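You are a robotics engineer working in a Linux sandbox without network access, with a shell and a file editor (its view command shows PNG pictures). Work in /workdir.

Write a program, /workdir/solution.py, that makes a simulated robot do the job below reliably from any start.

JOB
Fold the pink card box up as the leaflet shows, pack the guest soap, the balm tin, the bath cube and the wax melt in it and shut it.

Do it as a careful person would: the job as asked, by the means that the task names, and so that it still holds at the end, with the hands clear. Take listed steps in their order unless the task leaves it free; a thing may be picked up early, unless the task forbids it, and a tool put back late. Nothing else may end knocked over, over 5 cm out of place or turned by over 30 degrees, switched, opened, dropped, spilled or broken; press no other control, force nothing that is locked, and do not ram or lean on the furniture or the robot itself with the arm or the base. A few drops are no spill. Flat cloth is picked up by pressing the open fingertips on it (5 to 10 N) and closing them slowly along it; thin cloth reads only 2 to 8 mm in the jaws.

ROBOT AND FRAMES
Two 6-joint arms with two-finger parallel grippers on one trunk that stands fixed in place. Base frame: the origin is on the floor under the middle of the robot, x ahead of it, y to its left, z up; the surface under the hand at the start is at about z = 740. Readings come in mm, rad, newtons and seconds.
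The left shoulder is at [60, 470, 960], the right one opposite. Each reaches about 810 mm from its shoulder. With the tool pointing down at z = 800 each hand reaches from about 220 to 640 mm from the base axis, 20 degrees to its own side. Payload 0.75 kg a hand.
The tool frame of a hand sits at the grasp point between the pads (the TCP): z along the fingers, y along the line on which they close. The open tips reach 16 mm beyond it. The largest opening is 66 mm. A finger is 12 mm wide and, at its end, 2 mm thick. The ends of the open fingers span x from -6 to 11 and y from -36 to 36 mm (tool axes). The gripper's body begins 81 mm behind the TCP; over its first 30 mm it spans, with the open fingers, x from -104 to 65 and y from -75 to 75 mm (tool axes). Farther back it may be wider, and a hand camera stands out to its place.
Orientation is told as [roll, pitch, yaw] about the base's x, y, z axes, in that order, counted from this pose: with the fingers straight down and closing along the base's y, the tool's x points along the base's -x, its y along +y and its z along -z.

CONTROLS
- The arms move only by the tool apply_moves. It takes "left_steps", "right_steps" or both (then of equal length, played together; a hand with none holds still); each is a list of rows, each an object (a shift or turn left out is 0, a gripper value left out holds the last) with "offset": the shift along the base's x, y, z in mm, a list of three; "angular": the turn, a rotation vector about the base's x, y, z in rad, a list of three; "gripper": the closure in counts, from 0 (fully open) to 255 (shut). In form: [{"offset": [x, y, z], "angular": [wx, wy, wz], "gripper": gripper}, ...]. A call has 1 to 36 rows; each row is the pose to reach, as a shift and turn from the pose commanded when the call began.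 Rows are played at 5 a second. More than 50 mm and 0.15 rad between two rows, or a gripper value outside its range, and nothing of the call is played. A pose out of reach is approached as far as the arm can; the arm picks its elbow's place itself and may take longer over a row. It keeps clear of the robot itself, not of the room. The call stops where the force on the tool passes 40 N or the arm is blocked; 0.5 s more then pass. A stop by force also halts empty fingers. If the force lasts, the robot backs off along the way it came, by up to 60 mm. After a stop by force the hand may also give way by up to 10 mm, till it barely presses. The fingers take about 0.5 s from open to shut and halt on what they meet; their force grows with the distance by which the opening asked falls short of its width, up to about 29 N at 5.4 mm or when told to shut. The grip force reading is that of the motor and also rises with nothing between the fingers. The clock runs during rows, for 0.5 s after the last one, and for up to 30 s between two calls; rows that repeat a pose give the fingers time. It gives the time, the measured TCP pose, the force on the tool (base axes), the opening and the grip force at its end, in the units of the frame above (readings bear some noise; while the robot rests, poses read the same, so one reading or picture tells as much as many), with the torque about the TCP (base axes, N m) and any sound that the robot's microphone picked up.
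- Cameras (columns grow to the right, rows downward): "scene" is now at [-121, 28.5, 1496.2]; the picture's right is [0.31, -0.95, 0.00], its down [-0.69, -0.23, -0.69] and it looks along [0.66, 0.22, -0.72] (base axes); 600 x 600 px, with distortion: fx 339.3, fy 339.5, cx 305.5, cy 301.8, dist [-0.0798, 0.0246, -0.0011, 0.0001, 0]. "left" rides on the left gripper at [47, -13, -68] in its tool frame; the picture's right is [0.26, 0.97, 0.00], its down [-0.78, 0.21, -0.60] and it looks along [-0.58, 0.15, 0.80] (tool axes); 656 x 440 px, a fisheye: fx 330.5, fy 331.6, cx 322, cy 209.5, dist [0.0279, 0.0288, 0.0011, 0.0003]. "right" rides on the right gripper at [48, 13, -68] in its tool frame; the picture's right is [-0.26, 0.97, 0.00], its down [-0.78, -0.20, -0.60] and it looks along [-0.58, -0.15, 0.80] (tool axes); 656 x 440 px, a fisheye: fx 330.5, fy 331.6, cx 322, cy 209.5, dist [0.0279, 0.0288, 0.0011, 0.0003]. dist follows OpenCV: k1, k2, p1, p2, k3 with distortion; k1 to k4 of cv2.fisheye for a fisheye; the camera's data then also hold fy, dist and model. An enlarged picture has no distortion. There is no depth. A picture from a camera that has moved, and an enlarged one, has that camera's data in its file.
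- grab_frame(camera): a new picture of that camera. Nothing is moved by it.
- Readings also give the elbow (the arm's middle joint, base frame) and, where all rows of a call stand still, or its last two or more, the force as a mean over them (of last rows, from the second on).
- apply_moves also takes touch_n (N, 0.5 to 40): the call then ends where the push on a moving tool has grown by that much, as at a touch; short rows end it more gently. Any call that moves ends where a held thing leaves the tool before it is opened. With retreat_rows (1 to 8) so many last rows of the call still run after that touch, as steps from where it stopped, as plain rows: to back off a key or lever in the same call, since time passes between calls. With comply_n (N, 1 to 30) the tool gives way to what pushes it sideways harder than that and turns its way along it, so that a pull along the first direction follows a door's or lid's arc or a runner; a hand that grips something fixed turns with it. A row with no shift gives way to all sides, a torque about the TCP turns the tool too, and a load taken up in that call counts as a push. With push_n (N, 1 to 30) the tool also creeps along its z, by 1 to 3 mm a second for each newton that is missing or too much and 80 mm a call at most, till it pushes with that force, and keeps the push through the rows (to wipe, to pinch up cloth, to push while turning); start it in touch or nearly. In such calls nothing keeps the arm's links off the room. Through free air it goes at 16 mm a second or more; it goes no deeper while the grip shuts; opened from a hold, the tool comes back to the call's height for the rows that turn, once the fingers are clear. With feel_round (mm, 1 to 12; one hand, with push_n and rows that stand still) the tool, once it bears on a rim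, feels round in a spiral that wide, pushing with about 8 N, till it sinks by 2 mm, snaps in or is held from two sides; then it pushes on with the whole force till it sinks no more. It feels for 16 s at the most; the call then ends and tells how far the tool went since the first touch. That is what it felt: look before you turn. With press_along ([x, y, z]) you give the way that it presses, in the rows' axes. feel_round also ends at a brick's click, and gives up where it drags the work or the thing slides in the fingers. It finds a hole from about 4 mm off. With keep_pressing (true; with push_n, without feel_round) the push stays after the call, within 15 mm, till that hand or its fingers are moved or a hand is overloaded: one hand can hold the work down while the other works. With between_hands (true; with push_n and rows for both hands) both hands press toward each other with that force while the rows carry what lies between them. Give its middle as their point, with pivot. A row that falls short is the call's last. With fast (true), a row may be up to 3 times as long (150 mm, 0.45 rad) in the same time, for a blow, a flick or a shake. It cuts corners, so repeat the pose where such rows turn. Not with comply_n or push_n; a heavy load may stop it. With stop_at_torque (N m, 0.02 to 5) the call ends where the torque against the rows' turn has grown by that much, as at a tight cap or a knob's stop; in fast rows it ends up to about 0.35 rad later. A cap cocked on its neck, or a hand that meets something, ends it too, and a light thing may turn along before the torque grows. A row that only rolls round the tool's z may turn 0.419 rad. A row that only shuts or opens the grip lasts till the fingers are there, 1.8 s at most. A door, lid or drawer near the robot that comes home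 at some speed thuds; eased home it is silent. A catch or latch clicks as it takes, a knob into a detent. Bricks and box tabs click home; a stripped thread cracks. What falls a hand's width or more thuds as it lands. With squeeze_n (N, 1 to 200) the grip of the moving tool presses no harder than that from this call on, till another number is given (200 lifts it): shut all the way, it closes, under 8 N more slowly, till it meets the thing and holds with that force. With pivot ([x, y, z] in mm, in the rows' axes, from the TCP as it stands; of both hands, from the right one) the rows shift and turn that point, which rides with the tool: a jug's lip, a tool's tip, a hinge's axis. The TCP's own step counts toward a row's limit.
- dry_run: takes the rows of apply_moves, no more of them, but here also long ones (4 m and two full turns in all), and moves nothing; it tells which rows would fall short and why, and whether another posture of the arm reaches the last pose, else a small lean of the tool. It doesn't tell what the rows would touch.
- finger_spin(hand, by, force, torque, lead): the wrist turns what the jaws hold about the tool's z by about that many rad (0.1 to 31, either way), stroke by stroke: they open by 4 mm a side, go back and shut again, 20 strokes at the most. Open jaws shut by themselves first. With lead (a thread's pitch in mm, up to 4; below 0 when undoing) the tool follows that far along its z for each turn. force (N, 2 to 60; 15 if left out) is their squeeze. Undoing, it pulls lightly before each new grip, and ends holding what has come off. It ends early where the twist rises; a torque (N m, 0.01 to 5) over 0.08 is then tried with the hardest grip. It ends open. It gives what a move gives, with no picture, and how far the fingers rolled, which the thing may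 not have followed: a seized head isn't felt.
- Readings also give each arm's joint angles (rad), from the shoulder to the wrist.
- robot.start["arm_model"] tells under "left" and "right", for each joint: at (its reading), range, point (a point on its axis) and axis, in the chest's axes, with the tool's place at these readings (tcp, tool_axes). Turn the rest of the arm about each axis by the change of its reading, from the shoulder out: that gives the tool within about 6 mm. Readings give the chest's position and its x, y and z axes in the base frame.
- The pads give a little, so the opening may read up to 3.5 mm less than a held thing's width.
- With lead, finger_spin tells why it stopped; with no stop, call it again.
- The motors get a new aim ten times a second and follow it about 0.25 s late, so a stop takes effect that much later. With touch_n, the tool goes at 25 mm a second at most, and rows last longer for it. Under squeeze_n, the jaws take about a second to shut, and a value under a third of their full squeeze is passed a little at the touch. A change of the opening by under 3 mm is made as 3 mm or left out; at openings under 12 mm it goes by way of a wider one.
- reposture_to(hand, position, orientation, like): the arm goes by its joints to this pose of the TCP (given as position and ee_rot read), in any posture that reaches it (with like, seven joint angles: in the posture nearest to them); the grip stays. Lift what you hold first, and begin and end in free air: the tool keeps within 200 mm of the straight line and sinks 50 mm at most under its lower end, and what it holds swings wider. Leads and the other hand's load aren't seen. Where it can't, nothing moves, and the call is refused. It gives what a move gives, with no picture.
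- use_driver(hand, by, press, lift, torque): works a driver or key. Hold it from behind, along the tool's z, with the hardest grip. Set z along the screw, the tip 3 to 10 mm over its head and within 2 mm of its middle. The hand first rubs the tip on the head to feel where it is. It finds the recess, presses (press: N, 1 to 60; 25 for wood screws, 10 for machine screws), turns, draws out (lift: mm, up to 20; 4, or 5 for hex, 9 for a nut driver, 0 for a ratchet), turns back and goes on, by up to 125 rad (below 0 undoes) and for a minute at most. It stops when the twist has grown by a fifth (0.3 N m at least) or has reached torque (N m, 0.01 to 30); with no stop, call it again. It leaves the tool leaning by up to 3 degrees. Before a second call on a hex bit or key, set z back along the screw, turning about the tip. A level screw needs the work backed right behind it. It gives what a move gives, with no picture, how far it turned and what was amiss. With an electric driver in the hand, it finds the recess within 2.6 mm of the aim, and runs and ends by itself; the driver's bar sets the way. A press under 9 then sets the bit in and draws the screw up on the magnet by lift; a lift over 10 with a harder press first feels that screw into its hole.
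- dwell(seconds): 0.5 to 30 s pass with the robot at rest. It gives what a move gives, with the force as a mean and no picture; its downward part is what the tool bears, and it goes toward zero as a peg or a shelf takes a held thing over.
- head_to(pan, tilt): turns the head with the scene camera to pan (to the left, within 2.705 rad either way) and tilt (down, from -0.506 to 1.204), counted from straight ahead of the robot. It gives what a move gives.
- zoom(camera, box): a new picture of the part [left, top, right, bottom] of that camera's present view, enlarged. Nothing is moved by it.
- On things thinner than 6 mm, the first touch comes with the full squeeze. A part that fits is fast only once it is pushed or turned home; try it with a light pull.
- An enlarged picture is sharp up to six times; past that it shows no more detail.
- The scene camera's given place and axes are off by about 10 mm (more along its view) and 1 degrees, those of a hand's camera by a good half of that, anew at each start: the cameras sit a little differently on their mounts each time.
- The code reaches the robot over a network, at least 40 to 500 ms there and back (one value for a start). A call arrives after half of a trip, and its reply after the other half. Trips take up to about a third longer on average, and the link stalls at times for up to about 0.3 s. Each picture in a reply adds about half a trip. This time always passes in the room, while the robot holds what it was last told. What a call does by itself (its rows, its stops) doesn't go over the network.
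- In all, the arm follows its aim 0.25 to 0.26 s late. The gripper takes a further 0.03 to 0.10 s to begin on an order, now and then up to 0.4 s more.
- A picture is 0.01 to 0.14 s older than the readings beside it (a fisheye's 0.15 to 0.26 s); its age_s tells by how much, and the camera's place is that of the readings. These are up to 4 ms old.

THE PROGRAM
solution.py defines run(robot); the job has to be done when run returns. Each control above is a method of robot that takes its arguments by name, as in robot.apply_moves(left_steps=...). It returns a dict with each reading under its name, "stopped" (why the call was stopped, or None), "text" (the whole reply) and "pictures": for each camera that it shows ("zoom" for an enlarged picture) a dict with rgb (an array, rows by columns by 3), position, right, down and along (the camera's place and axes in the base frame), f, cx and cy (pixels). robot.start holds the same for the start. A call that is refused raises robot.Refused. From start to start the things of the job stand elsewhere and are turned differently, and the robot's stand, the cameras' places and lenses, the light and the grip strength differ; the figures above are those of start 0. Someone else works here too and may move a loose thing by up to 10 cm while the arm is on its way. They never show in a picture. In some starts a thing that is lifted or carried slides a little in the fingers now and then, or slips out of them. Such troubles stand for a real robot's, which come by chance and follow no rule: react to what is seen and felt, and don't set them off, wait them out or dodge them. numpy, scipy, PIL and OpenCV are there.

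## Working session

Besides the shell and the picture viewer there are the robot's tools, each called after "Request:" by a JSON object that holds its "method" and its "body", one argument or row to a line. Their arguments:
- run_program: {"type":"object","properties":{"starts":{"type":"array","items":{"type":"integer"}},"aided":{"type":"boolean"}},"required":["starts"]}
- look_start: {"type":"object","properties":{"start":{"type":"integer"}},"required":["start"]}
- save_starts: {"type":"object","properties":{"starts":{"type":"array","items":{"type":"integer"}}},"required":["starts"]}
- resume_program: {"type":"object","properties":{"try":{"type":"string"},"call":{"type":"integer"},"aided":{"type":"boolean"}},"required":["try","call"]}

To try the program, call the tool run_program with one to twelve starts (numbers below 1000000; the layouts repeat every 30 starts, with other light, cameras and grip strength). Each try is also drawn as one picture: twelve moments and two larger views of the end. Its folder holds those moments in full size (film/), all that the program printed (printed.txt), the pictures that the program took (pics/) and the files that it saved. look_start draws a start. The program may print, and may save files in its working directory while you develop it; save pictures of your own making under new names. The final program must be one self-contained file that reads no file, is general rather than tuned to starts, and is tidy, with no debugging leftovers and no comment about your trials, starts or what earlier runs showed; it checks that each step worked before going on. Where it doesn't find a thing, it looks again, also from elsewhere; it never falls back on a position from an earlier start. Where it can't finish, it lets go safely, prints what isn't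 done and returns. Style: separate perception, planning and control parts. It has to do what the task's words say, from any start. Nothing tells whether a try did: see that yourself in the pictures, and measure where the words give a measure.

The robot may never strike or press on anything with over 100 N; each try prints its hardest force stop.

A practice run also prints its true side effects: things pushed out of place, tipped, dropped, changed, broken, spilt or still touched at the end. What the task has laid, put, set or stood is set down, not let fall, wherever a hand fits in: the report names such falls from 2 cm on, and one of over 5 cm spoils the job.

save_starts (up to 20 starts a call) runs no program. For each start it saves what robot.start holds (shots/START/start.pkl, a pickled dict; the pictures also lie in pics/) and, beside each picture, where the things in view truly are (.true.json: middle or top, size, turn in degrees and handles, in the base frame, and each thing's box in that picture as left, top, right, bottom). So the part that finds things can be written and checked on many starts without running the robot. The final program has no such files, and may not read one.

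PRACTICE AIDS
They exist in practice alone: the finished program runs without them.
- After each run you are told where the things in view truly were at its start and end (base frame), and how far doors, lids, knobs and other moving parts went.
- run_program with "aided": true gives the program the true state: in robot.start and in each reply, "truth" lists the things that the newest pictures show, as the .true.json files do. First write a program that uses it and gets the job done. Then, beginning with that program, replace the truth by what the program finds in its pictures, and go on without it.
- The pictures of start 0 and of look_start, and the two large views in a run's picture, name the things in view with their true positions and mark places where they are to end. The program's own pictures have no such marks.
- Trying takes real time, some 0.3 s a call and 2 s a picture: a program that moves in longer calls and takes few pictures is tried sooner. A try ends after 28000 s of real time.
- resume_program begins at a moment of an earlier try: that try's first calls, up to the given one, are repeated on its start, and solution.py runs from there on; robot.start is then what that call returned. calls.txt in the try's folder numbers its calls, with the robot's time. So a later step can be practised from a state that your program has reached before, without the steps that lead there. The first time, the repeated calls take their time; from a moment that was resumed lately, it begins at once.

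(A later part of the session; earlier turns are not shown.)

Request:
{"method": "run_program", "body": {
  "starts": [0],
  "aided": true
}}

```text
start 0: the program ran to its end; ended at 6 s after 10 calls; force stops 0; side effects: none; picture: runs/003_start0/film.png
truly, at the start (base frame, mm): pink card box middle [493.0, -20.0, 741.0], turned -171.0 degrees; guest soap middle [393.0, 302.0, 757.0], turned -89.0 degrees; pink card box inside top [493.0, -22.0, 743.0], turned -171.0 degrees; balm tin middle [460.0, 276.0, 755.0], turned -93.0 degrees; bath cube middle [528.0, 303.0, 758.0], turned -100.0 degrees; wax melt middle [594.0, 279.0, 755.0], turned -87.0 degrees; pink card box right side middle [372.0, -40.0, 741.0], turned to 0.0 degrees (shut 90.0, open 0.0); pink card box right front ear middle [355.0, 67.0, 741.0], turned to -0.0 degrees (shut 90.0, open 0.0); pink card box right back ear middle [390.0, -145.0, 741.0], turned to 0.0 degrees (shut 90.0, open 0.0); pink card box front wall middle [476.0, 86.0, 741.0], turned to -0.0 degrees (shut 90.0, open 0.0); pink card box back wall middle [510.0, -126.0, 741.0], turned to -0.0 degrees (shut 90.0, open 0.0); pink card box wall top middle [471.0, 114.0, 741.0], turned to -0.0 degrees (shut 90.0, open 0.0); treat tray middle [492.0, 281.0, 745.0], turned -93.0 degrees; pink card box inner wall middle [467.0, 142.0, 741.0], turned to -0.0 degrees (shut 90.0, open 0.0); pink card box right lid wing middle [417.0, -248.0, 741.0], turned to 0.0 degrees (shut 90.0, open 0.0); pink card box lid middle [527.0, -227.0, 741.0], turned to 0.0 degrees (shut 90.0, open 0.0)
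truly, at the end (base frame, mm): pink card box middle [493.0, -20.0, 741.0], turned -171.0 degrees; guest soap middle [393.0, 302.0, 757.0], turned -89.0 degrees; pink card box inside top [493.0, -22.0, 743.0], turned -171.0 degrees; balm tin middle [460.0, 276.0, 755.0], turned -93.0 degrees; bath cube middle [528.0, 303.0, 758.0], turned -100.0 degrees; wax melt middle [594.0, 279.0, 755.0], turned -87.0 degrees; treat tray middle [492.0, 281.0, 745.0], turned -93.0 degrees; pink card box right lid wing middle [417.0, -248.0, 741.0], turned to 0.0 degrees (shut 90.0, open 0.0); pink card box inner wall middle [467.0, 142.0, 741.0], turned to -0.0 degrees (shut 90.0, open 0.0); pink card box wall top middle [471.0, 114.0, 741.0], turned to -0.0 degrees (shut 90.0, open 0.0); pink card box lid flap middle [542.0, -323.0, 741.0], turned to 0.0 degrees (shut 90.0, open 0.0); pink card box right front ear middle [355.0, 67.0, 741.0], turned to -0.0 degrees (shut 90.0, open 0.0); pink card box front wall middle [476.0, 86.0, 741.0], turned to -0.0 degrees (shut 90.0, open 0.0); pink card box right back ear middle [390.0, -145.0, 741.0], turned to 0.0 degrees (shut 90.0, open 0.0); pink card box lid middle [527.0, -227.0, 741.0], turned to 0.0 degrees (shut 90.0, open 0.0)
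truly, parts that move: pink card box right side turns from 90 (shut) to 0 (open) degrees: 0 at the start, 0 to 0 on the way, 0 at the end; pink card box right front ear turns from 90 (shut) to 0 (open) degrees: -0 at the start, -0 to -0 on the way, -0 at the end; pink card box right back ear turns from 90 (shut) to 0 (open) degrees: 0 at the start, 0 to 0 on the way, 0 at the end; pink card box front wall turns from 90 (shut) to 0 (open) degrees: -0 at the start, -0 to -0 on the way, -0 at the end; pink card box back wall turns from 90 (shut) to 0 (open) degrees: -0 at the start, -0 to -0 on the way, -0 at the end; pink card box wall top turns from 90 (shut) to 0 (open) degrees: -0 at the start, -0 to -0 on the way, -0 at the end; pink card box inner wall turns from 90 (shut) to 0 (open) degrees: -0 at the start, -0 to -0 on the way, -0 at the end; pink card box right lid wing turns from 90 (shut) to 0 (open) degrees: 0 at the start, 0 to 0 on the way, 0 at the end
0, 743.0]}, {'name': 'guest soap', 'centre': [393.0, 302.0, 757.0], 'size': [60.0, 40.0, 22.0], 'yaw': -89.0, 'tilt': 0, 'foot_top_z': [746.0, 768.0]}, {'name': 'pink card box inside', 'top': [493.0, -22.0, 743.0], 'size': [166.0, 126.0], 'yaw': -171.0}, {'name': 'balm tin', 'centre': [460.0, 276.0, 755.0], 'size': [42.0, 42.0, 19.0], 'yaw': -93.0, 'tilt': 0, 'foot_top_z': [746.0, 765.0]}, {'name': 'bath cube', 'centre': [528.0, 303.0, 758.0], 'size': [38.0, 38.0, 24.0], 'yaw': -100.0, 'tilt': 0, 'foot_top_z': [746.0, 770.0]}, {'name': 'wax melt', 'centre': [594.0, 279.0, 755.0], 'size': [50.0, 36.0, 18.0], 'yaw': -87.0, 'tilt': 0, 'foot_top_z': [746.0, 764.0]}, {'name': 'treat tray', 'centre': [492.0, 281.0, 745.0], 'size': [130.0, 300.0, 11.0], 'yaw': -93.0, 'tilt': 0, 'foot_top_z': [740.0, 751.0]}, {'name':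 'pink card box right lid wing', 'centre': [417.0, -248.0, 741.0], 'handles': [[404.0, -262.0, 741.0]], 'moves': 'turns', 'axis': [-0.16, 0.99, 0.0], 'pivot': [436.0, -241.0, 741.0], 'now': 0.0, 'shut_open': [90.0, 0.0]}, {'name': 'pink card box inner wall', 'centre': [467.0, 142.0, 741.0], 'handles': [[464.0, 159.0, 741.0]], 'moves': 'turns', 'axis': [0.99, 0.16, 0.0], 'pivot': [471.0, 118.0, 741.0], 'now': -0.0, 'shut_open': [90.0, 0.0]}, {'name': 'pink card box wall top', 'centre': [471.0, 114.0, 741.0], 'moves': 'turns', 'axis': [0.99, 0.16, 0.0], 'pivot': [472.0, 111.0, 741.0], 'now': -0.0, 'shut_open': [90.0, 0.0]}, {'name': 'pink card box lid flap', 'centre': [542.0, -323.0, 741.0], 'handles': [[544.0, -337.0, 741.0]], 'moves': 'turns', 'axis': [-0.99, -0.16, 0.0], 'pivot': [539.0, -302.0, 741.0], 'now': 0.0, 'shut_open': [90.0, 0.0]}, {'name': 'pink card box right front ear', 'centre': [355.0, 67.0, 741.0], 'handles': [[356.0, 90.0, 741.0]], 'moves': 'turns', 'axis': [0.99, 0.16, 0.0], 'pivot': [359.0, 37.0, 741.0], 'now': -0.0, 'shut_open': [90.0, 0.0]}, {'name': 'pink card box front wall', 'centre': [476.0, 86.0, 741.0], 'moves': 'turns', 'axis': [0.99, 0.16, 0.0], 'pivot': [480.0, 60.0, 741.0], 'now': -0.0, 'shut_open': [90.0, 0.0]}, {'name': 'pink card box right back ear', 'centre': [390.0, -145.0, 741.0], 'handles': [[397.0, -166.0, 741.0]], 'moves': 'turns', 'axis': [-0.99, -0.16, 0.0], 'pivot': [384.0, -117.0, 741.0], 'now': 0.0, 'shut_open': [90.0, 0.0]}, {'name': 'pink card box lid', 'centre': [527.0, -227.0, 741.0], 'moves': 'turns', 'axis': [-0.99, -0.16, 0.0], 'pivot': [514.0, -151.0, 741.0], 'now': 0.0, 'shut_open': [90.0, 0.0]}]
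```

```bash
cd /workdir && ls -R runs/003_start0 && cat runs/003_start0/calls.txt && cut -c1-400 runs/003_start0/printed.txt
```

```text
runs/003_start0:
calls.txt
film
film.png
pics
printed.txt
solution.py

runs/003_start0/film:
00_0s.png
01_0s.png
02_0s.png
03_3s.png
04_3s.png
05_3s.png
06_3s.png
07_3s.png
08_3s.png
09_6s.png
10_6s.png
11_6s.png

runs/003_start0/pics:
000_left.json
000_left.png
000_right.json
000_right.png
000_scene.json
000_scene.png
002_scene.json
002_scene.png
003_zoom.json
003_zoom.png
004_zoom.json
004_zoom.png
005_zoom.json
005_zoom.png
006_zoom.json
006_zoom.png
007_zoom.json
007_zoom.png
008_zoom.json
008_zoom.png
009_zoom.json
009_zoom.png
010_zoom.json
010_zoom.png
1 2.7 s apply_moves
2 2.9 s grab_frame
3 3.2 s zoom
4 3.5 s zoom
5 3.9 s zoom
6 4.2 s zoom
7 4.5 s zoom
8 4.8 s zoom
9 5.2 s zoom
10 5.5 s zoom
['Refused', 'start']
[{'name': 'pink card box', 'centre': [493.0, -20.0, 741.0], 'size': [193.0, 163.0, 3.0], 'yaw': -171.0, 'tilt': 0, 'foot_top_z': [740.0, 743.0]}, {'name': 'guest soap', 'centre': [393.0, 302.0, 757.0], 'size': [60.0, 40.0, 22.0], 'yaw': -89.0, 'tilt': 0, 'foot_top_z': [746.0, 768.0]}, {'name': 'pink card box inside', 'top': [493.0, -22.0, 743.0], 'size': [166.0, 126.0], 'yaw': -171.0}, {'name': 'b
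time_s: 2.7
left_position: [349.1, 350.8, 1059.1]
left_ee_rot: [0.012, 0.016, -0.002]
left_contact_force: [-1.0, 1.6, -0.9]
left_moment: [-0.09, -0.08, -0.07]
left_width: 66.0
left_finger_force: 0.1
left_joint angles: [0.394, -0.141, 0.0, 1.733, -0.005, 1.569, 0.393]
left_elbow: [75.1, 464.0, 1265.1]
right_position: [302.0, -385.7, 1088.2]
right_ee_rot: [-0.002, 0.012, 0.005]
right_contact_force: [5.6, 1.7, 3.7]
right_moment: [0.1, -0.05, -0.11]
right_width: 66.0
right_finger_force: 0.1
right_joint angles: [0.333, -0.328, 0.0, 1.817, 0.003, 1.665, 0.328]
right_elbow: [22.1, -483.0, 1262.9]
right joints allow a turn about the tool's z of: [2.618, -3.316]
chest position: [0.1, -0.0, 959.9]
chest axes: [[1.0, 0.0, 0.0], [0.0, 1.0, 0.0], [0.0, 0.0, 1.0]]
head pan, tilt: [0.321, 0.81]
dict_keys(['stopped', 'text', 'time_s', 'left_position', 'left_ee_rot', 'left_contact_force', 'left_moment', 'left_width', 'left_finger_force', 'left_joint angles', 'left_elbow', 'right_position', 'right_ee_rot', 'right_contact_force', 'right_moment', 'right_width', 'right_finger_force', 'right_joint angles', 'right_elbow', "right joints allow a turn about the tool's z of", 'chest position', 'ches
taken
3.38 times; it has an f, cx and cy of its own {'position': array([-121. ,   28.5, 1496.2]), 'right': array([ 0.3149, -0.9491,  0.    ]), 'down': array([-0.6868, -0.2279, -0.6902]), 'along': array([ 0.655 ,  0.2173, -0.7237]), 'f': 1145.2, 'cx': -133.4, 'cy': 533.0, 'age_s': 0.102, 'rgb': (600, 600, 3)}
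[{'name': 'pink card box', 'centre': [493.0, -20.0, 741.0], 'size': [193.0, 163.0, 3.0], 'yaw': -171.0, 'tilt': 0, 'foot_top_z': [740.0, 743.0]}, {'name': 'guest soap', 'centre': [393.0, 302.0, 757.0], 'size': [60.0, 40.0, 22.0], 'yaw': -89.0, 'tilt': 0, 'foot_top_z': [746.0, 768.0]}, {'name': 'pink card box inside', 'top': [493.0, -22.0, 743.0], 'size': [166.0, 126.0], 'yaw': -171.0}, {'name': 'b
```

View /workdir/runs/003_start0/pics/003_zoom.png

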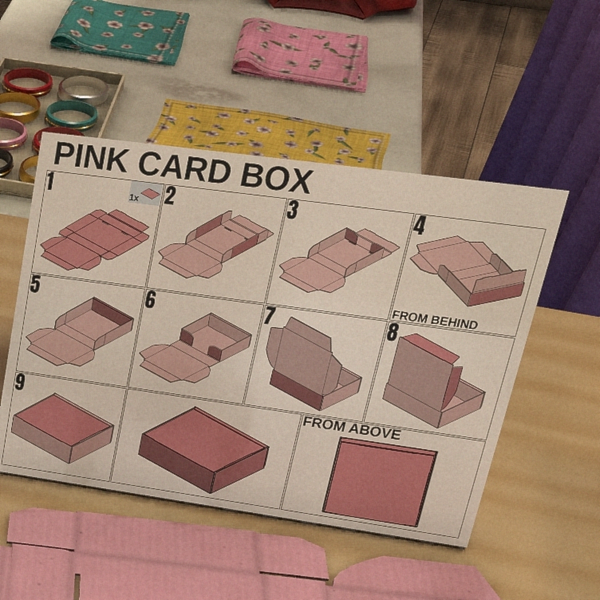

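```bash
cd /workdir && python3 -c "
from PIL import Image
W=Image.new('RGB',(1200,1200))
for i,n in enumerate([4,5,6,7]):
    W.paste(Image.open(f'runs/003_start0/pics/{n:03d}_zoom.png'),((i%2)*600,(i//2)*600))
W.save('tmp/a.png')
W=Image.new('RGB',(1800,600))
for i,n in enumerate([8,9,10]):
    W.paste(Image.open(f'runs/003_start0/pics/{n:03d}_zoom.png'),(i*600,0))
W.save('tmp/b.png')
"
```

```text
(no output)
```

View /workdir/tmp/a.png

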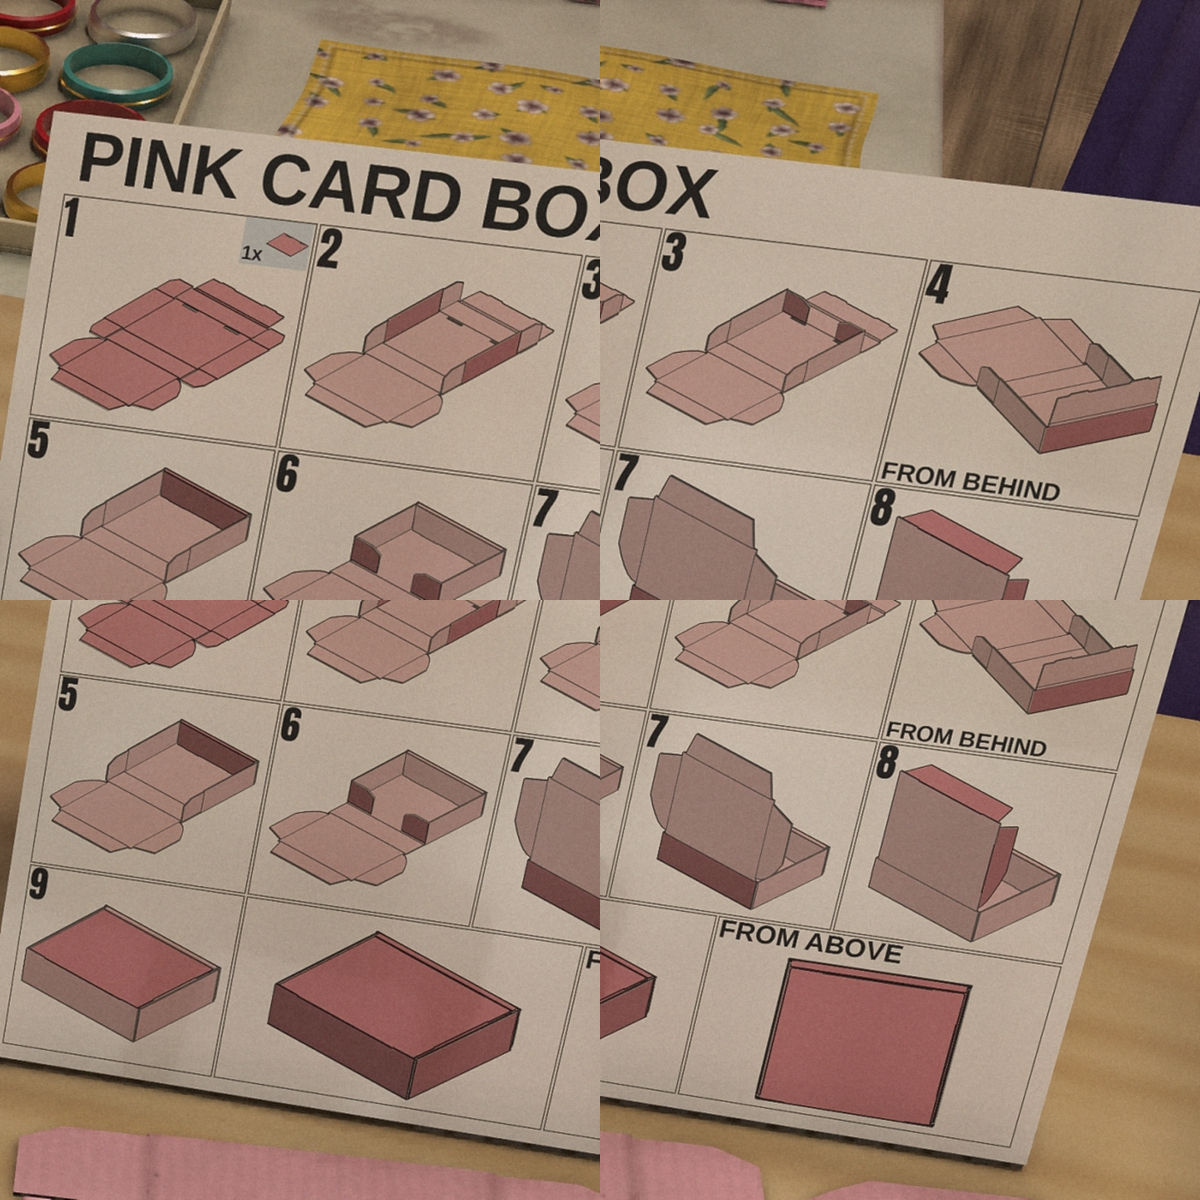

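View /workdir/tmp/b.png

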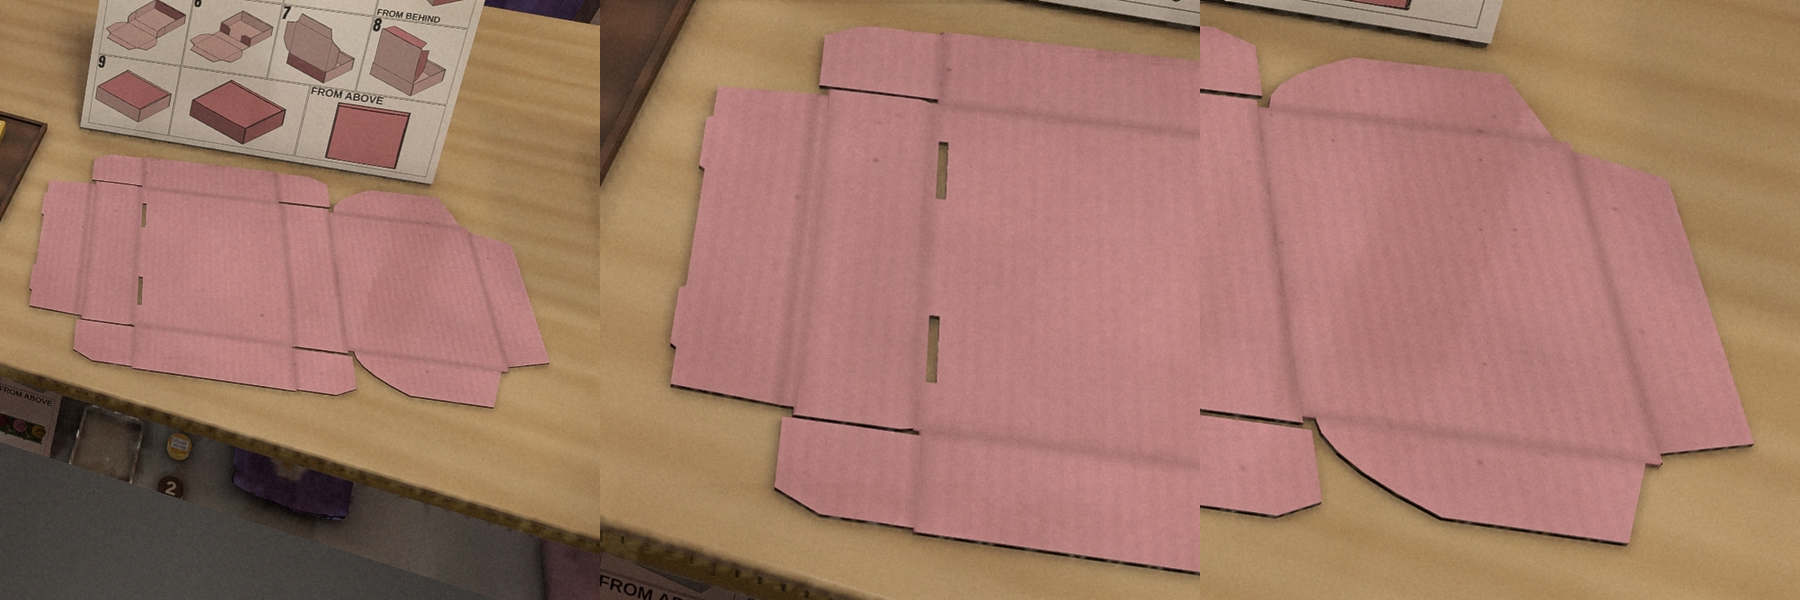

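```bash
cd /workdir && cat > hinge.py <<'EOF'
import json, numpy as np, collections
acc=collections.defaultdict(list)
for s in range(30):
    th={}
    for c in ['scene','left','right']:
        for t in json.load(open(f'/workdir/shots/{s}/pics/000_{c}.true.json'))['things']: th[t['name']]=t
    b=th['pink card box']; a=np.radians(b['yaw']+180); c0=np.array(b['centre'])
    # refine yaw
    R=np.array([[np.cos(a),-np.sin(a),0],[np.sin(a),np.cos(a),0],[0,0,1]])
    for n,t in th.items():
        if 'pivot' in t:
            for k in ['pivot','centre']:
                acc[n[14:],k].append(R.T@(np.array(t[k])-c0))
            if 'handles' in t: acc[n[14:],'handle'].append(R.T@(np.array(t['handles'][0])-c0))
            acc[n[14:],'axis'].append(R.T@(np.array(t['axis'])))
for k in sorted(acc): print(k,len(acc[k]),np.mean(acc[k],0).round(1))
EOF
python3 hinge.py
cat > cam.py <<'EOF'
import numpy as np, cv2, json
from PIL import Image
def load(path):
    d=json.load(open(path+'.json')); d={k:(np.array(v) if isinstance(v,list) else v) for k,v in d.items()}
    d['rgb']=np.array(Image.open(path+'.png').convert('RGB')); return d
def project(pic,P,R=None,t=None):
    P=np.asarray(P,float)
    if R is None: R=np.array([pic['right'],pic['down'],pic['along']]).T; t=pic['position']
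    q=(P-t)@R
    fx=pic['f']; fy=pic.get('fy',fx); m=pic.get('model'); k=pic.get('dist')
    if m=='fisheye':
        r=np.hypot(q[...,0],q[...,1])+1e-12; th=np.arctan2(r,q[...,2]); t2=th*th
        s=th*(1+t2*(k[0]+t2*(k[1]+t2*(k[2]+t2*k[3]))))/r
        x,y=q[...,0]*s,q[...,1]*s
    else:
        x,y=q[...,0]/q[...,2],q[...,1]/q[...,2]
        if m=='radial':
            r2=x*x+y*y; s=1+r2*(k[0]+r2*(k[1]+r2*k[4]))
            x,y=x*s+2*k[2]*x*y+k[3]*(r2+2*x*x), y*s+k[2]*(r2+2*y*y)+2*k[3]*x*y
    return np.stack([fx*x+pic['cx'],fy*y+pic['cy']],-1)
EOF
python3 -c "
from cam import *
p=load('runs/003_start0/pics/008_zoom')
a=np.radians(9); R=np.array([[np.cos(a),-np.sin(a),0],[np.sin(a),np.cos(a),0],[0,0,1]])
S=3
Y=np.arange(220,-360,-1/S); X=np.arange(180,-180,-1/S)
G=np.stack(np.meshgrid(X,Y,indexing='ij')+(np.zeros((len(X),len(Y))),),-1)@R.T+[493,-20,743]
uv=project(p,G).astype(np.float32)
im=cv2.remap(p['rgb'],uv[...,0],uv[...,1],cv2.INTER_CUBIC)
Image.fromarray(im).save('tmp/a.png')
"
```

```text
('back wall', 'axis') 30 [-1.  0.  0.]
('back wall', 'centre') 30 [   0.  -107.3    0. ]
('back wall', 'pivot') 30 [  0.1 -81.6   0. ]
('front wall', 'axis') 29 [ 1. -0.  0.]
('front wall', 'centre') 29 [1.000e-01 1.073e+02 0.000e+00]
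('front wall', 'pivot') 29 [ 0.2 81.5  0. ]
('inner wall', 'axis') 29 [ 1. -0.  0.]
('inner wall', 'centre') 29 [  0.2 164.4   0. ]
('inner wall', 'handle') 29 [  0.  181.6   0. ]
('inner wall', 'pivot') 29 [1.000e-01 1.395e+02 0.000e+00]
('left back ear', 'axis') 2 [-1. -0.  0.]
('left back ear', 'centre') 2 [ 122.3 -106.     0. ]
('left back ear', 'handle') 2 [ 112.3 -128.5    0. ]
('left back ear', 'pivot') 2 [123.3 -77.8   0. ]
('left front ear', 'axis') 7 [1. 0. 0.]
('left front ear', 'centre') 7 [122.1 107.7   0. ]
('left front ear', 'handle') 7 [112.  130.4   0. ]
('left front ear', 'pivot') 7 [123.   78.4   0. ]
('left side', 'axis') 9 [ 0. -1.  0.]
('left side', 'centre') 9 [122.3   0.    0. ]
('left side', 'pivot') 9 [96.8  0.2  0. ]
('lid', 'axis') 15 [-1.  0.  0.]
('lid', 'centre') 15 [  -0.5 -209.3    0. ]
('lid', 'pivot') 15 [  -0.4 -132.6    0. ]
('right back ear', 'axis') 29 [-1.  0.  0.]
('right back ear', 'centre') 29 [-122.  -106.9    0. ]
('right back ear', 'handle') 29 [-117.8 -128.6    0. ]
('right back ear', 'pivot') 29 [-122.7  -78.2    0. ]
('right front ear', 'axis') 30 [ 1. -0.  0.]
('right front ear', 'centre') 30 [-121.9  107.5    0. ]
('right front ear', 'handle') 30 [-117.6  130.1    0. ]
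('right front ear', 'pivot') 30 [-122.8   78.2    0. ]
('right lid wing', 'axis') 19 [0. 1. 0.]
('right lid wing', 'centre') 19 [-111.8 -212.5    0. ]
('right lid wing', 'handle') 19 [-127.1 -224.3    0. ]
('right lid wing', 'pivot') 19 [ -92.1 -209.3    0. ]
('right side', 'axis') 30 [0. 1. 0.]
('right side', 'centre') 30 [-122.1    0.     0. ]
('right side', 'pivot') 30 [-96.5  -0.1   0. ]
('wall top', 'axis') 30 [ 1. -0.  0.]
('wall top', 'centre') 30 [  0.  136.2   0. ]
('wall top', 'pivot') 30 [1.000e-01 1.325e+02 0.000e+00]
```

View /workdir/tmp/a.png

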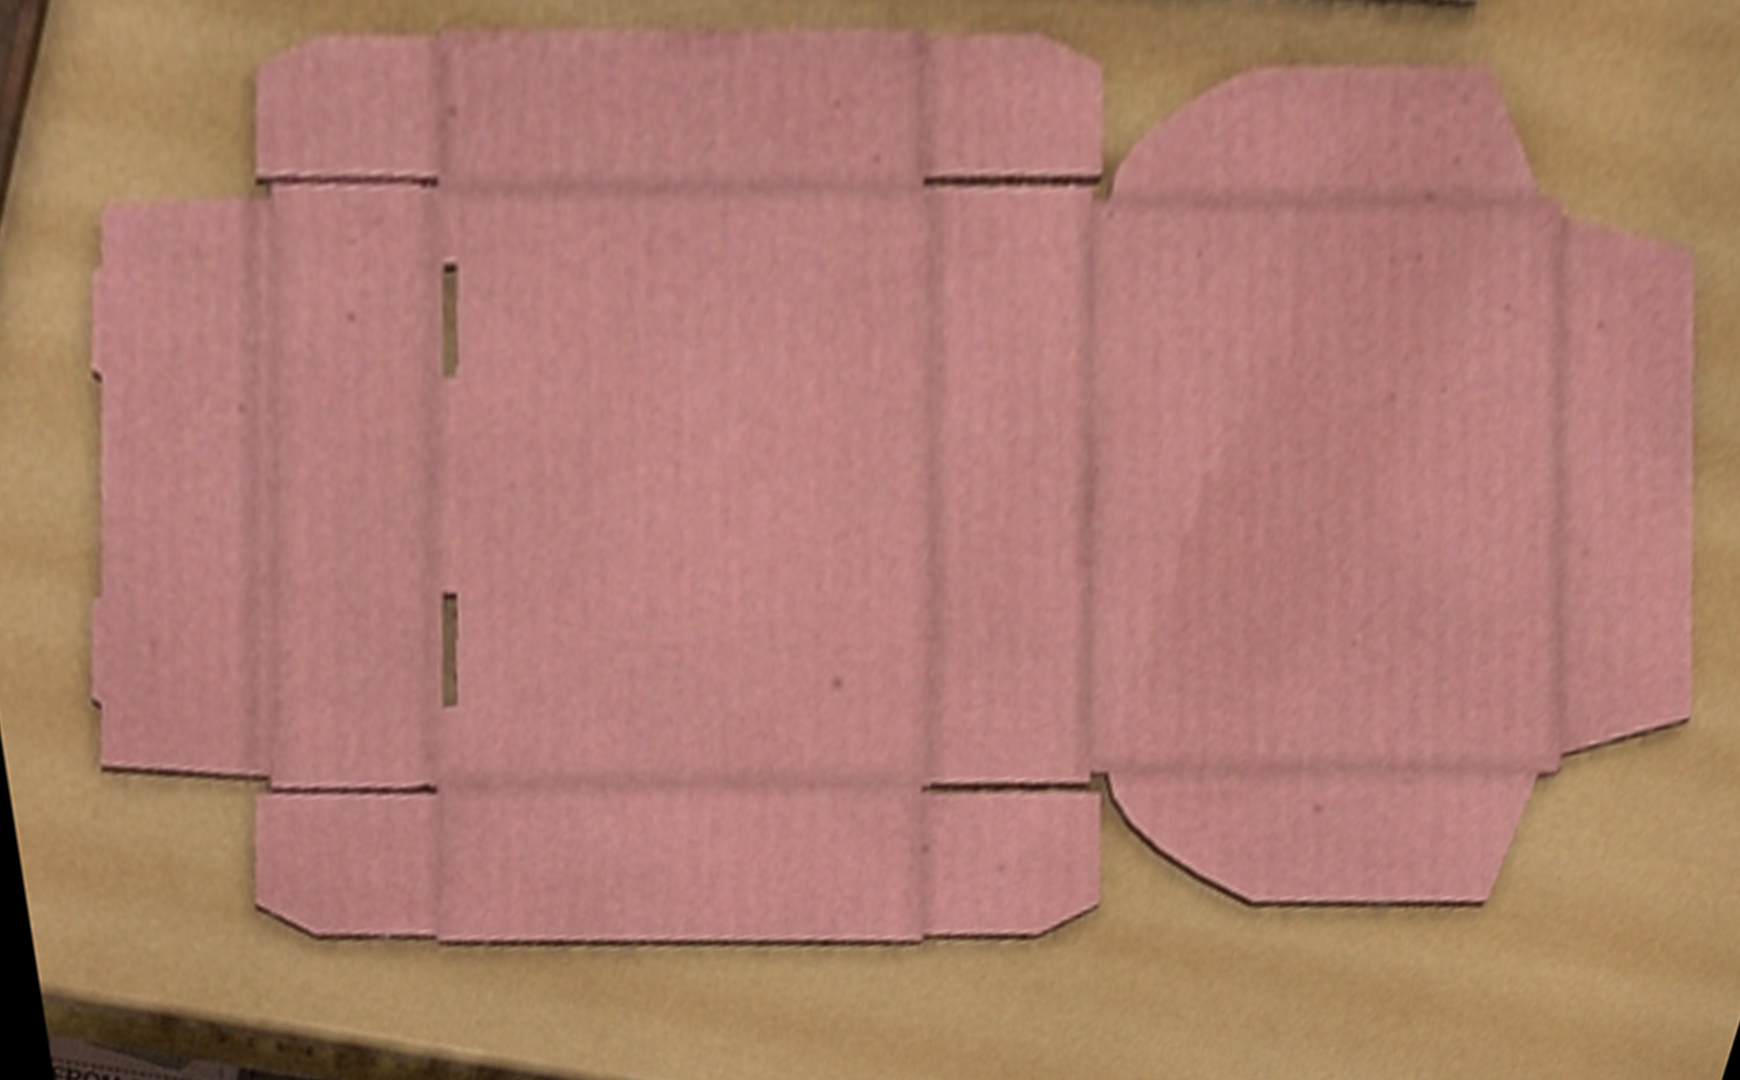

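```bash
cd /workdir
cat > lib.py <<'EOF'
import numpy as np
from scipy.spatial.transform import Rotation as Rot
R0=np.diag([-1.,1.,-1.])
def rot_of(rpy): return Rot.from_euler('xyz',rpy).as_matrix()@R0
def rpy_of(R): return Rot.from_matrix(R@R0.T).as_euler('xyz')
def rv(v): return Rot.from_rotvec(v).as_matrix()
def logm(R): return Rot.from_matrix(R).as_rotvec()
def Rz(a): return rv([0,0,a])
def unit(v): v=np.asarray(v,float); return v/np.linalg.norm(v)
def tool(z,y):
    z=unit(z); y=np.asarray(y,float); y=unit(y-z*(y@z)); return np.array([np.cross(y,z),y,z]).T
class Bot:
    def __init__(s,robot):
        s.r=robot; s.last=robot.start
        s.cmd={h:s.read(h) for h in('left','right')}
    def read(s,h): return np.array(s.last[h+'_position']),rot_of(s.last[h+'_ee_rot'])
    def force(s,h): return np.array(s.last[h+'_contact_force'])
    def move(s,step=30,turn=0.12,hold=0,**kw):
        """left/right: list of (p,R,grip) waypoints"""
        paths={h:kw.pop(h) for h in('left','right') if h in kw}
        n=max(len(p) for p in paths.values())
        rows={h:[] for h in paths}; prev={h:s.cmd[h] for h in paths}
        for i in range(n):
            k=1
            for h in paths:
                p,R=paths[h][min(i,len(paths[h])-1)][:2]
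                k=max(k,int(np.ceil(np.linalg.norm(p-prev[h][0])/step)),int(np.ceil(np.linalg.norm(logm(R@prev[h][1].T))/turn)))
            for h in paths:
                w=paths[h][min(i,len(paths[h])-1)]; p,R=np.asarray(w[0],float),w[1]; g=w[2] if len(w)>2 else None
                d=logm(R@prev[h][1].T)
                for j in range(1,k+1): rows[h].append((prev[h][0]+(p-prev[h][0])*j/k,rv(d*j/k)@prev[h][1],g))
                prev[h]=(p,R)
        for h in paths: rows[h]+= [rows[h][-1]]*hold
        N=len(next(iter(rows.values())))
        for a in range(0,N,36):
            args={}
            for h in paths:
                p0,Q0=s.cmd[h]; L=[]
                for p,R,g in rows[h][a:a+36]:
                    row={'offset':[float(x) for x in p-p0],'angular':[float(x) for x in logm(R@Q0.T)]}
                    if g is not None: row['gripper']=int(g)
                    L.append(row)
                args[h+'_steps']=L
            s.last=s.r.apply_moves(**args,**kw)
            for h in paths: s.cmd[h]=rows[h][a:a+36][-1][:2]
            if s.last['stopped']:
                print('STOPPED',s.last['stopped'])
                for h in paths: s.cmd[h]=s.read(h)
                return False
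        return True
    def show(s,tag,hs=('left','right')):
        for h in hs:
            p,R=s.read(h)
            print(tag,h[0],'p',p.round(1),'err',(p-s.cmd[h][0]).round(1),'rot',np.degrees(logm(R@s.cmd[h][1].T)).round(1),'F',s.force(h),'w',s.last[h+'_width'])
EOF
cat > solution.py <<'EOF'
import sys; sys.path.insert(0,'/workdir')
from lib import *
from cam import project
def run(robot):
    b=Bot(robot); sc=robot.start['pictures']['scene']
    def z(p,half=45):
        u,v=project(sc,p); robot.zoom(camera='scene',box=[int(u-half),int(v-half),int(u+half),int(v+half)])
    P=np.array([420,-20,850.])
    for R,g in [(R0,0),(R0,255),(Rz(1.57)@R0,255),(Rz(-1.57)@R0,0),(tool([0,1,0],[0,0,1]),255),(tool([0,1,0],[-1,0,0]),255)]:
        b.move(right=[(P,R,g)],hold=2); b.show('a',['right']); print(b.last['right_joint angles'])
        z(P-R[:,2]*60,55)
        if R is R0: robot.grab_frame(camera='right')
EOF
```

```text
(no output)
```

Request:
{"method": "run_program", "body": {
  "starts": [0]
}}

```text
start 0: the program ran to its end; ended at 26 s after 14 calls; force stops 0; side effects: none; picture: runs/004_start0/film.png
truly, at the start (base frame, mm): pink card box middle [493.0, -20.0, 741.0], turned -171.0 degrees; guest soap middle [393.0, 302.0, 757.0], turned -89.0 degrees; pink card box inside top [493.0, -22.0, 743.0], turned -171.0 degrees; balm tin middle [460.0, 276.0, 755.0], turned -93.0 degrees; bath cube middle [528.0, 303.0, 758.0], turned -100.0 degrees; wax melt middle [594.0, 279.0, 755.0], turned -87.0 degrees; pink card box right side middle [372.0, -40.0, 741.0], turned to 0.0 degrees (shut 90.0, open 0.0); pink card box right front ear middle [355.0, 67.0, 741.0], turned to -0.0 degrees (shut 90.0, open 0.0); pink card box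 right back ear middle [390.0, -145.0, 741.0], turned to 0.0 degrees (shut 90.0, open 0.0); pink card box front wall middle [476.0, 86.0, 741.0], turned to -0.0 degrees (shut 90.0, open 0.0); pink card box back wall middle [510.0, -126.0, 741.0], turned to -0.0 degrees (shut 90.0, open 0.0); pink card box wall top middle [471.0, 114.0, 741.0], turned to -0.0 degrees (shut 90.0, open 0.0); treat tray middle [492.0, 281.0, 745.0], turned -93.0 degrees; pink card box inner wall middle [467.0, 142.0, 741.0], turned to -0.0 degrees (shut 90.0, open 0.0); pink card box right lid wing middle [417.0, -248.0, 741.0], turned to 0.0 degrees (shut 90.0, open 0.0); pink card box lid middle [527.0, -227.0, 741.0], turned to 0.0 degrees (shut 90.0, open 0.0)
truly, at the end (base frame, mm): pink card box middle [493.0, -20.0, 741.0], turned -171.0 degrees; guest soap middle [393.0, 302.0, 757.0], turned -89.0 degrees; pink card box inside top [493.0, -22.0, 743.0], turned -171.0 degrees; balm tin middle [460.0, 276.0, 755.0], turned -93.0 degrees; bath cube middle [528.0, 303.0, 758.0], turned -100.0 degrees; wax melt middle [594.0, 279.0, 755.0], turned -87.0 degrees; pink card box right side middle [372.0, -40.0, 741.0], turned to 0.0 degrees (shut 90.0, open 0.0); pink card box right front ear middle [355.0, 67.0, 741.0], turned to -0.0 degrees (shut 90.0, open 0.0); pink card box front wall middle [476.0, 86.0, 741.0], turned to -0.0 degrees (shut 90.0, open 0.0); pink card box right back ear middle [390.0, -145.0, 741.0], turned to 0.0 degrees (shut 90.0, open 0.0); pink card box wall top middle [471.0, 114.0, 741.0], turned to -0.0 degrees (shut 90.0, open 0.0); pink card box back wall middle [510.0, -126.0, 741.0], turned to -0.0 degrees (shut 90.0, open 0.0); pink card box inner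 wall middle [467.0, 142.0, 741.0], turned to -0.0 degrees (shut 90.0, open 0.0); pink card box left side middle [614.0, 0.0, 741.0], turned to 0.0 degrees (shut 90.0, open 0.0); pink card box left front ear middle [596.0, 106.0, 741.0], turned to -0.0 degrees (shut 90.0, open 0.0); pink card box right lid wing middle [417.0, -248.0, 741.0], turned to 0.0 degrees (shut 90.0, open 0.0)
truly, parts that move: pink card box right side turns from 90 (shut) to 0 (open) degrees: 0 at the start, 0 to 0 on the way, 0 at the end; pink card box right front ear turns from 90 (shut) to 0 (open) degrees: -0 at the start, -0 to -0 on the way, -0 at the end; pink card box right back ear turns from 90 (shut) to 0 (open) degrees: 0 at the start, 0 to 0 on the way, 0 at the end; pink card box front wall turns from 90 (shut) to 0 (open) degrees: -0 at the start, -0 to -0 on the way, -0 at the end; pink card box back wall turns from 90 (shut) to 0 (open) degrees: -0 at the start, -0 to -0 on the way, -0 at the end; pink card box wall top turns from 90 (shut) to 0 (open) degrees: -0 at the start, -0 to -0 on the way, -0 at the end; pink card box inner wall turns from 90 (shut) to 0 (open) degrees: -0 at the start, -0 to -0 on the way, -0 at the end; pink card box right lid wing turns from 90 (shut) to 0 (open) degrees: 0 at the start, 0 to 0 on the way, 0 at the end
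a r p [412.1 -23.6 850.6] err [-7.9 -3.6  0.6] rot [-0.3  0.2  0. ] F [-10.  -12.2  -0.4] w 66.0
[0.902, 0.913, 0.0, 0.812, 0.0, 1.424, 0.902]
a r p [413.3 -23.1 849.7] err [-6.7 -3.1 -0.3] rot [-0.1  0.1  0. ] F [-5.5 -7.1 -0.1] w 0.0
[0.902, 0.913, 0.0, 0.815, 0.0, 1.417, 0.901]
a r p [415.5 -22.7 850.2] err [-4.5 -2.7  0.2] rot [-0.4  2.2 -0.4] F [-5.6 -6.4  0.6] w 0.0
[0.89, 0.955, 0.0, 0.733, 0.026, 1.484, -0.677]
a r p [418.7 -24.9 850.8] err [-1.3 -4.9  0.8] rot [-1.8 -0.4 -0.1] F [-5.7 -7.   0.8] w 66.0
[0.901, 0.946, 0.0, 0.747, -0.024, 1.468, 2.473]
a r p [414.  -22.5 851.5] err [-6.  -2.5  1.5] rot [ 0.   1.6 -0.9] F [-7.  -3.9  5.9] w 0.0
[0.614, 0.881, 0.0, 1.696, 2.124, 1.251, -1.072]
a r p [414.9 -22.2 850.8] err [-5.1 -2.2  0.8] rot [-0.1  1.2  1.3] F [-3.2 -1.4  2.9] w 0.0
[0.604, 0.895, 0.0, 1.662, 2.07, 1.262, -2.616]
```

```bash
cd /workdir && cat > mont.py <<'EOF'
import sys,glob,os
from PIL import Image, ImageDraw
# mont.py RUN [cols] [size] [from] [to] [filter]
run=sys.argv[1]
d=sorted(glob.glob(f'/workdir/runs/{run}*'))[-1] if run!='last' else sorted(glob.glob('/workdir/runs/*'),key=lambda p:(int(os.path.basename(p).split('_')[0]),p))[-1]
cols=int(sys.argv[2]) if len(sys.argv)>2 else 4; S=int(sys.argv[3]) if len(sys.argv)>3 else 400
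fs=[f for f in sorted(glob.glob(d+'/pics/*.png'),key=lambda f:int(os.path.basename(f).split('_')[0])) if not os.path.basename(f).startswith('000')]
if len(sys.argv)>6: fs=[f for f in fs if any(k in os.path.basename(f) for k in sys.argv[6].split(','))]
if len(sys.argv)>5: fs=fs[int(sys.argv[4]):int(sys.argv[5]) or None]
W=Image.new('RGB',(cols*S,((len(fs)+cols-1)//cols)*S))
for i,f in enumerate(fs):
    im=Image.open(f).convert('RGB'); im.thumbnail((S,S),Image.LANCZOS) if max(im.size)>S else None
    ImageDraw.Draw(im).text((3,3),os.path.basename(f)[:-4],fill=(255,255,0))
    W.paste(im,((i%cols)*S,(i//cols)*S))
W.save('/workdir/tmp/a.png'); print(d,len(fs))
EOF
python3 mont.py last 4 450
```

```text
/workdir/runs/004_start0 8
```

View /workdir/tmp/a.png

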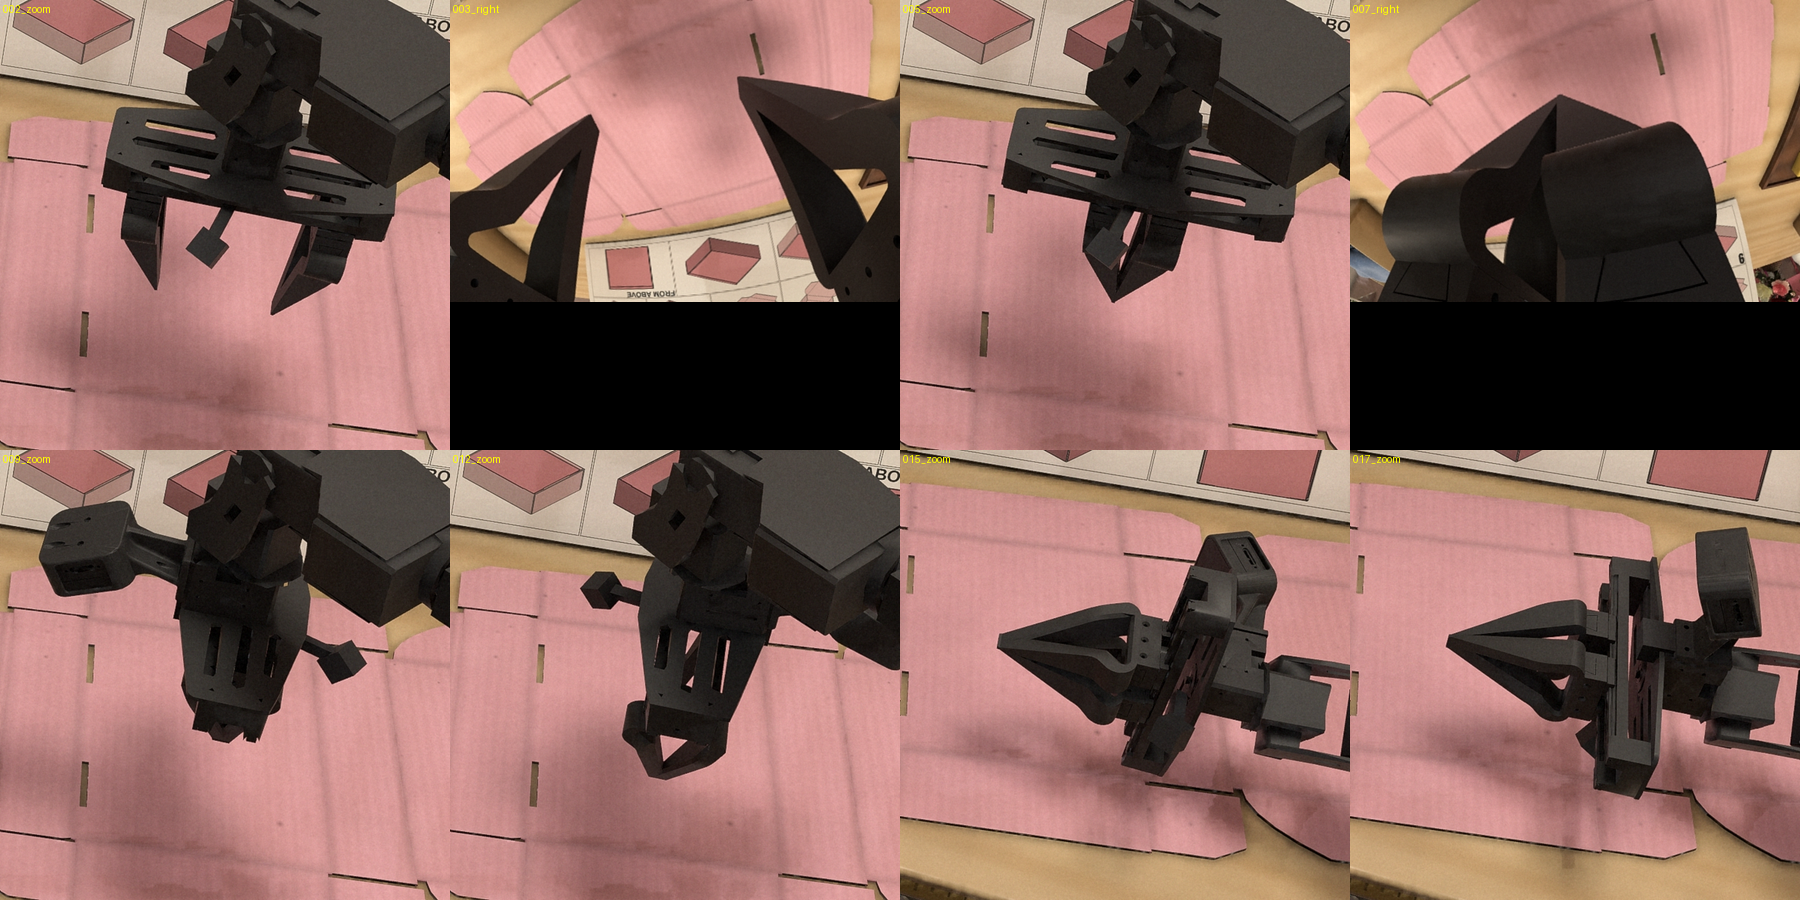

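```bash
cd /workdir && cat >> lib.py <<'EOF'
_log=None
def log(*a):
    global _log
    if _log is None: _log=open('log.txt','w')
    print(*a,file=_log,flush=True)
def show(s,tag,hs=('left','right')):
    for h in hs:
        p,R=s.read(h)
        log(tag,h[0],'p',p.round(1),'err',(p-s.cmd[h][0]).round(1),'rot',np.degrees(logm(R@s.cmd[h][1].T)).round(1),'F',s.force(h),'w',s.last[h+'_width'])
Bot.show=show
def angles(r):
    out=[]
    for t in r.get('truth',[]):
        if 'now' in t: out.append(f"{t['name'][14:]}={t['now']:.0f}")
        elif t['name']=='pink card box': out.append(f"BOX{t['centre']},{t['yaw']+180 if t['yaw']<0 else t['yaw']-180},t{t['tilt']}")
    return ' '.join(o for o in out if not o.endswith('=0') and not o.endswith('=-0'))
EOF
cat > solution.py <<'EOF'
import sys; sys.path.insert(0,'/workdir')
from lib import *
from cam import project
def run(robot):
    b=Bot(robot); sc=robot.start['pictures']['scene']
    def z(p,half=45):
        u,v=project(sc,p); r=robot.zoom(camera='scene',box=[int(u-half),int(v-half),int(u+half),int(v+half)]); log('   ',angles(r))
    C=np.array([493,-20,743.]); Q=Rz(np.radians(9))
    W=lambda x,y,z=0: C+Q@[x,y,z]
    RL=tool(Q@[0.1,-0.6,-0.8],Q@[1,0,0]); RL=tool(Q@[0.2,-0.6,-0.8],Q@[1,0.3,0])
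    tip=lambda p,R: p-16*R[:,2]
    RR=tool(Q@[0.6,0.2,-0.8],Q@[0,1,0])
    b.move(left=[(tip(W(-20,50,100),RL),RL,255)],right=[(tip(W(-190,-20,100),RR),RR,255)],hold=2); b.show('a')
    b.move(left=[(tip(W(-20,50,20),RL),RL,255)],right=[(tip(W(-170,-20,20),RR),RR,255)],hold=2); b.show('a')
    z(W(-80,0,20),60); robot.grab_frame(camera='left'); robot.grab_frame(camera='right')
    for h in list(range(16,-22,-3))+list(range(-17,18,3)):
        b.move(left=[(tip(W(-20,50,h),RL),RL,255)],right=[(tip(W(-170,-20,h),RR),RR,255)],hold=2); b.show(h)
        if h==-20:
            z(W(-80,0,20),60); robot.grab_frame(camera='left'); robot.grab_frame(camera='right')
EOF
```

```text
(no output)
```

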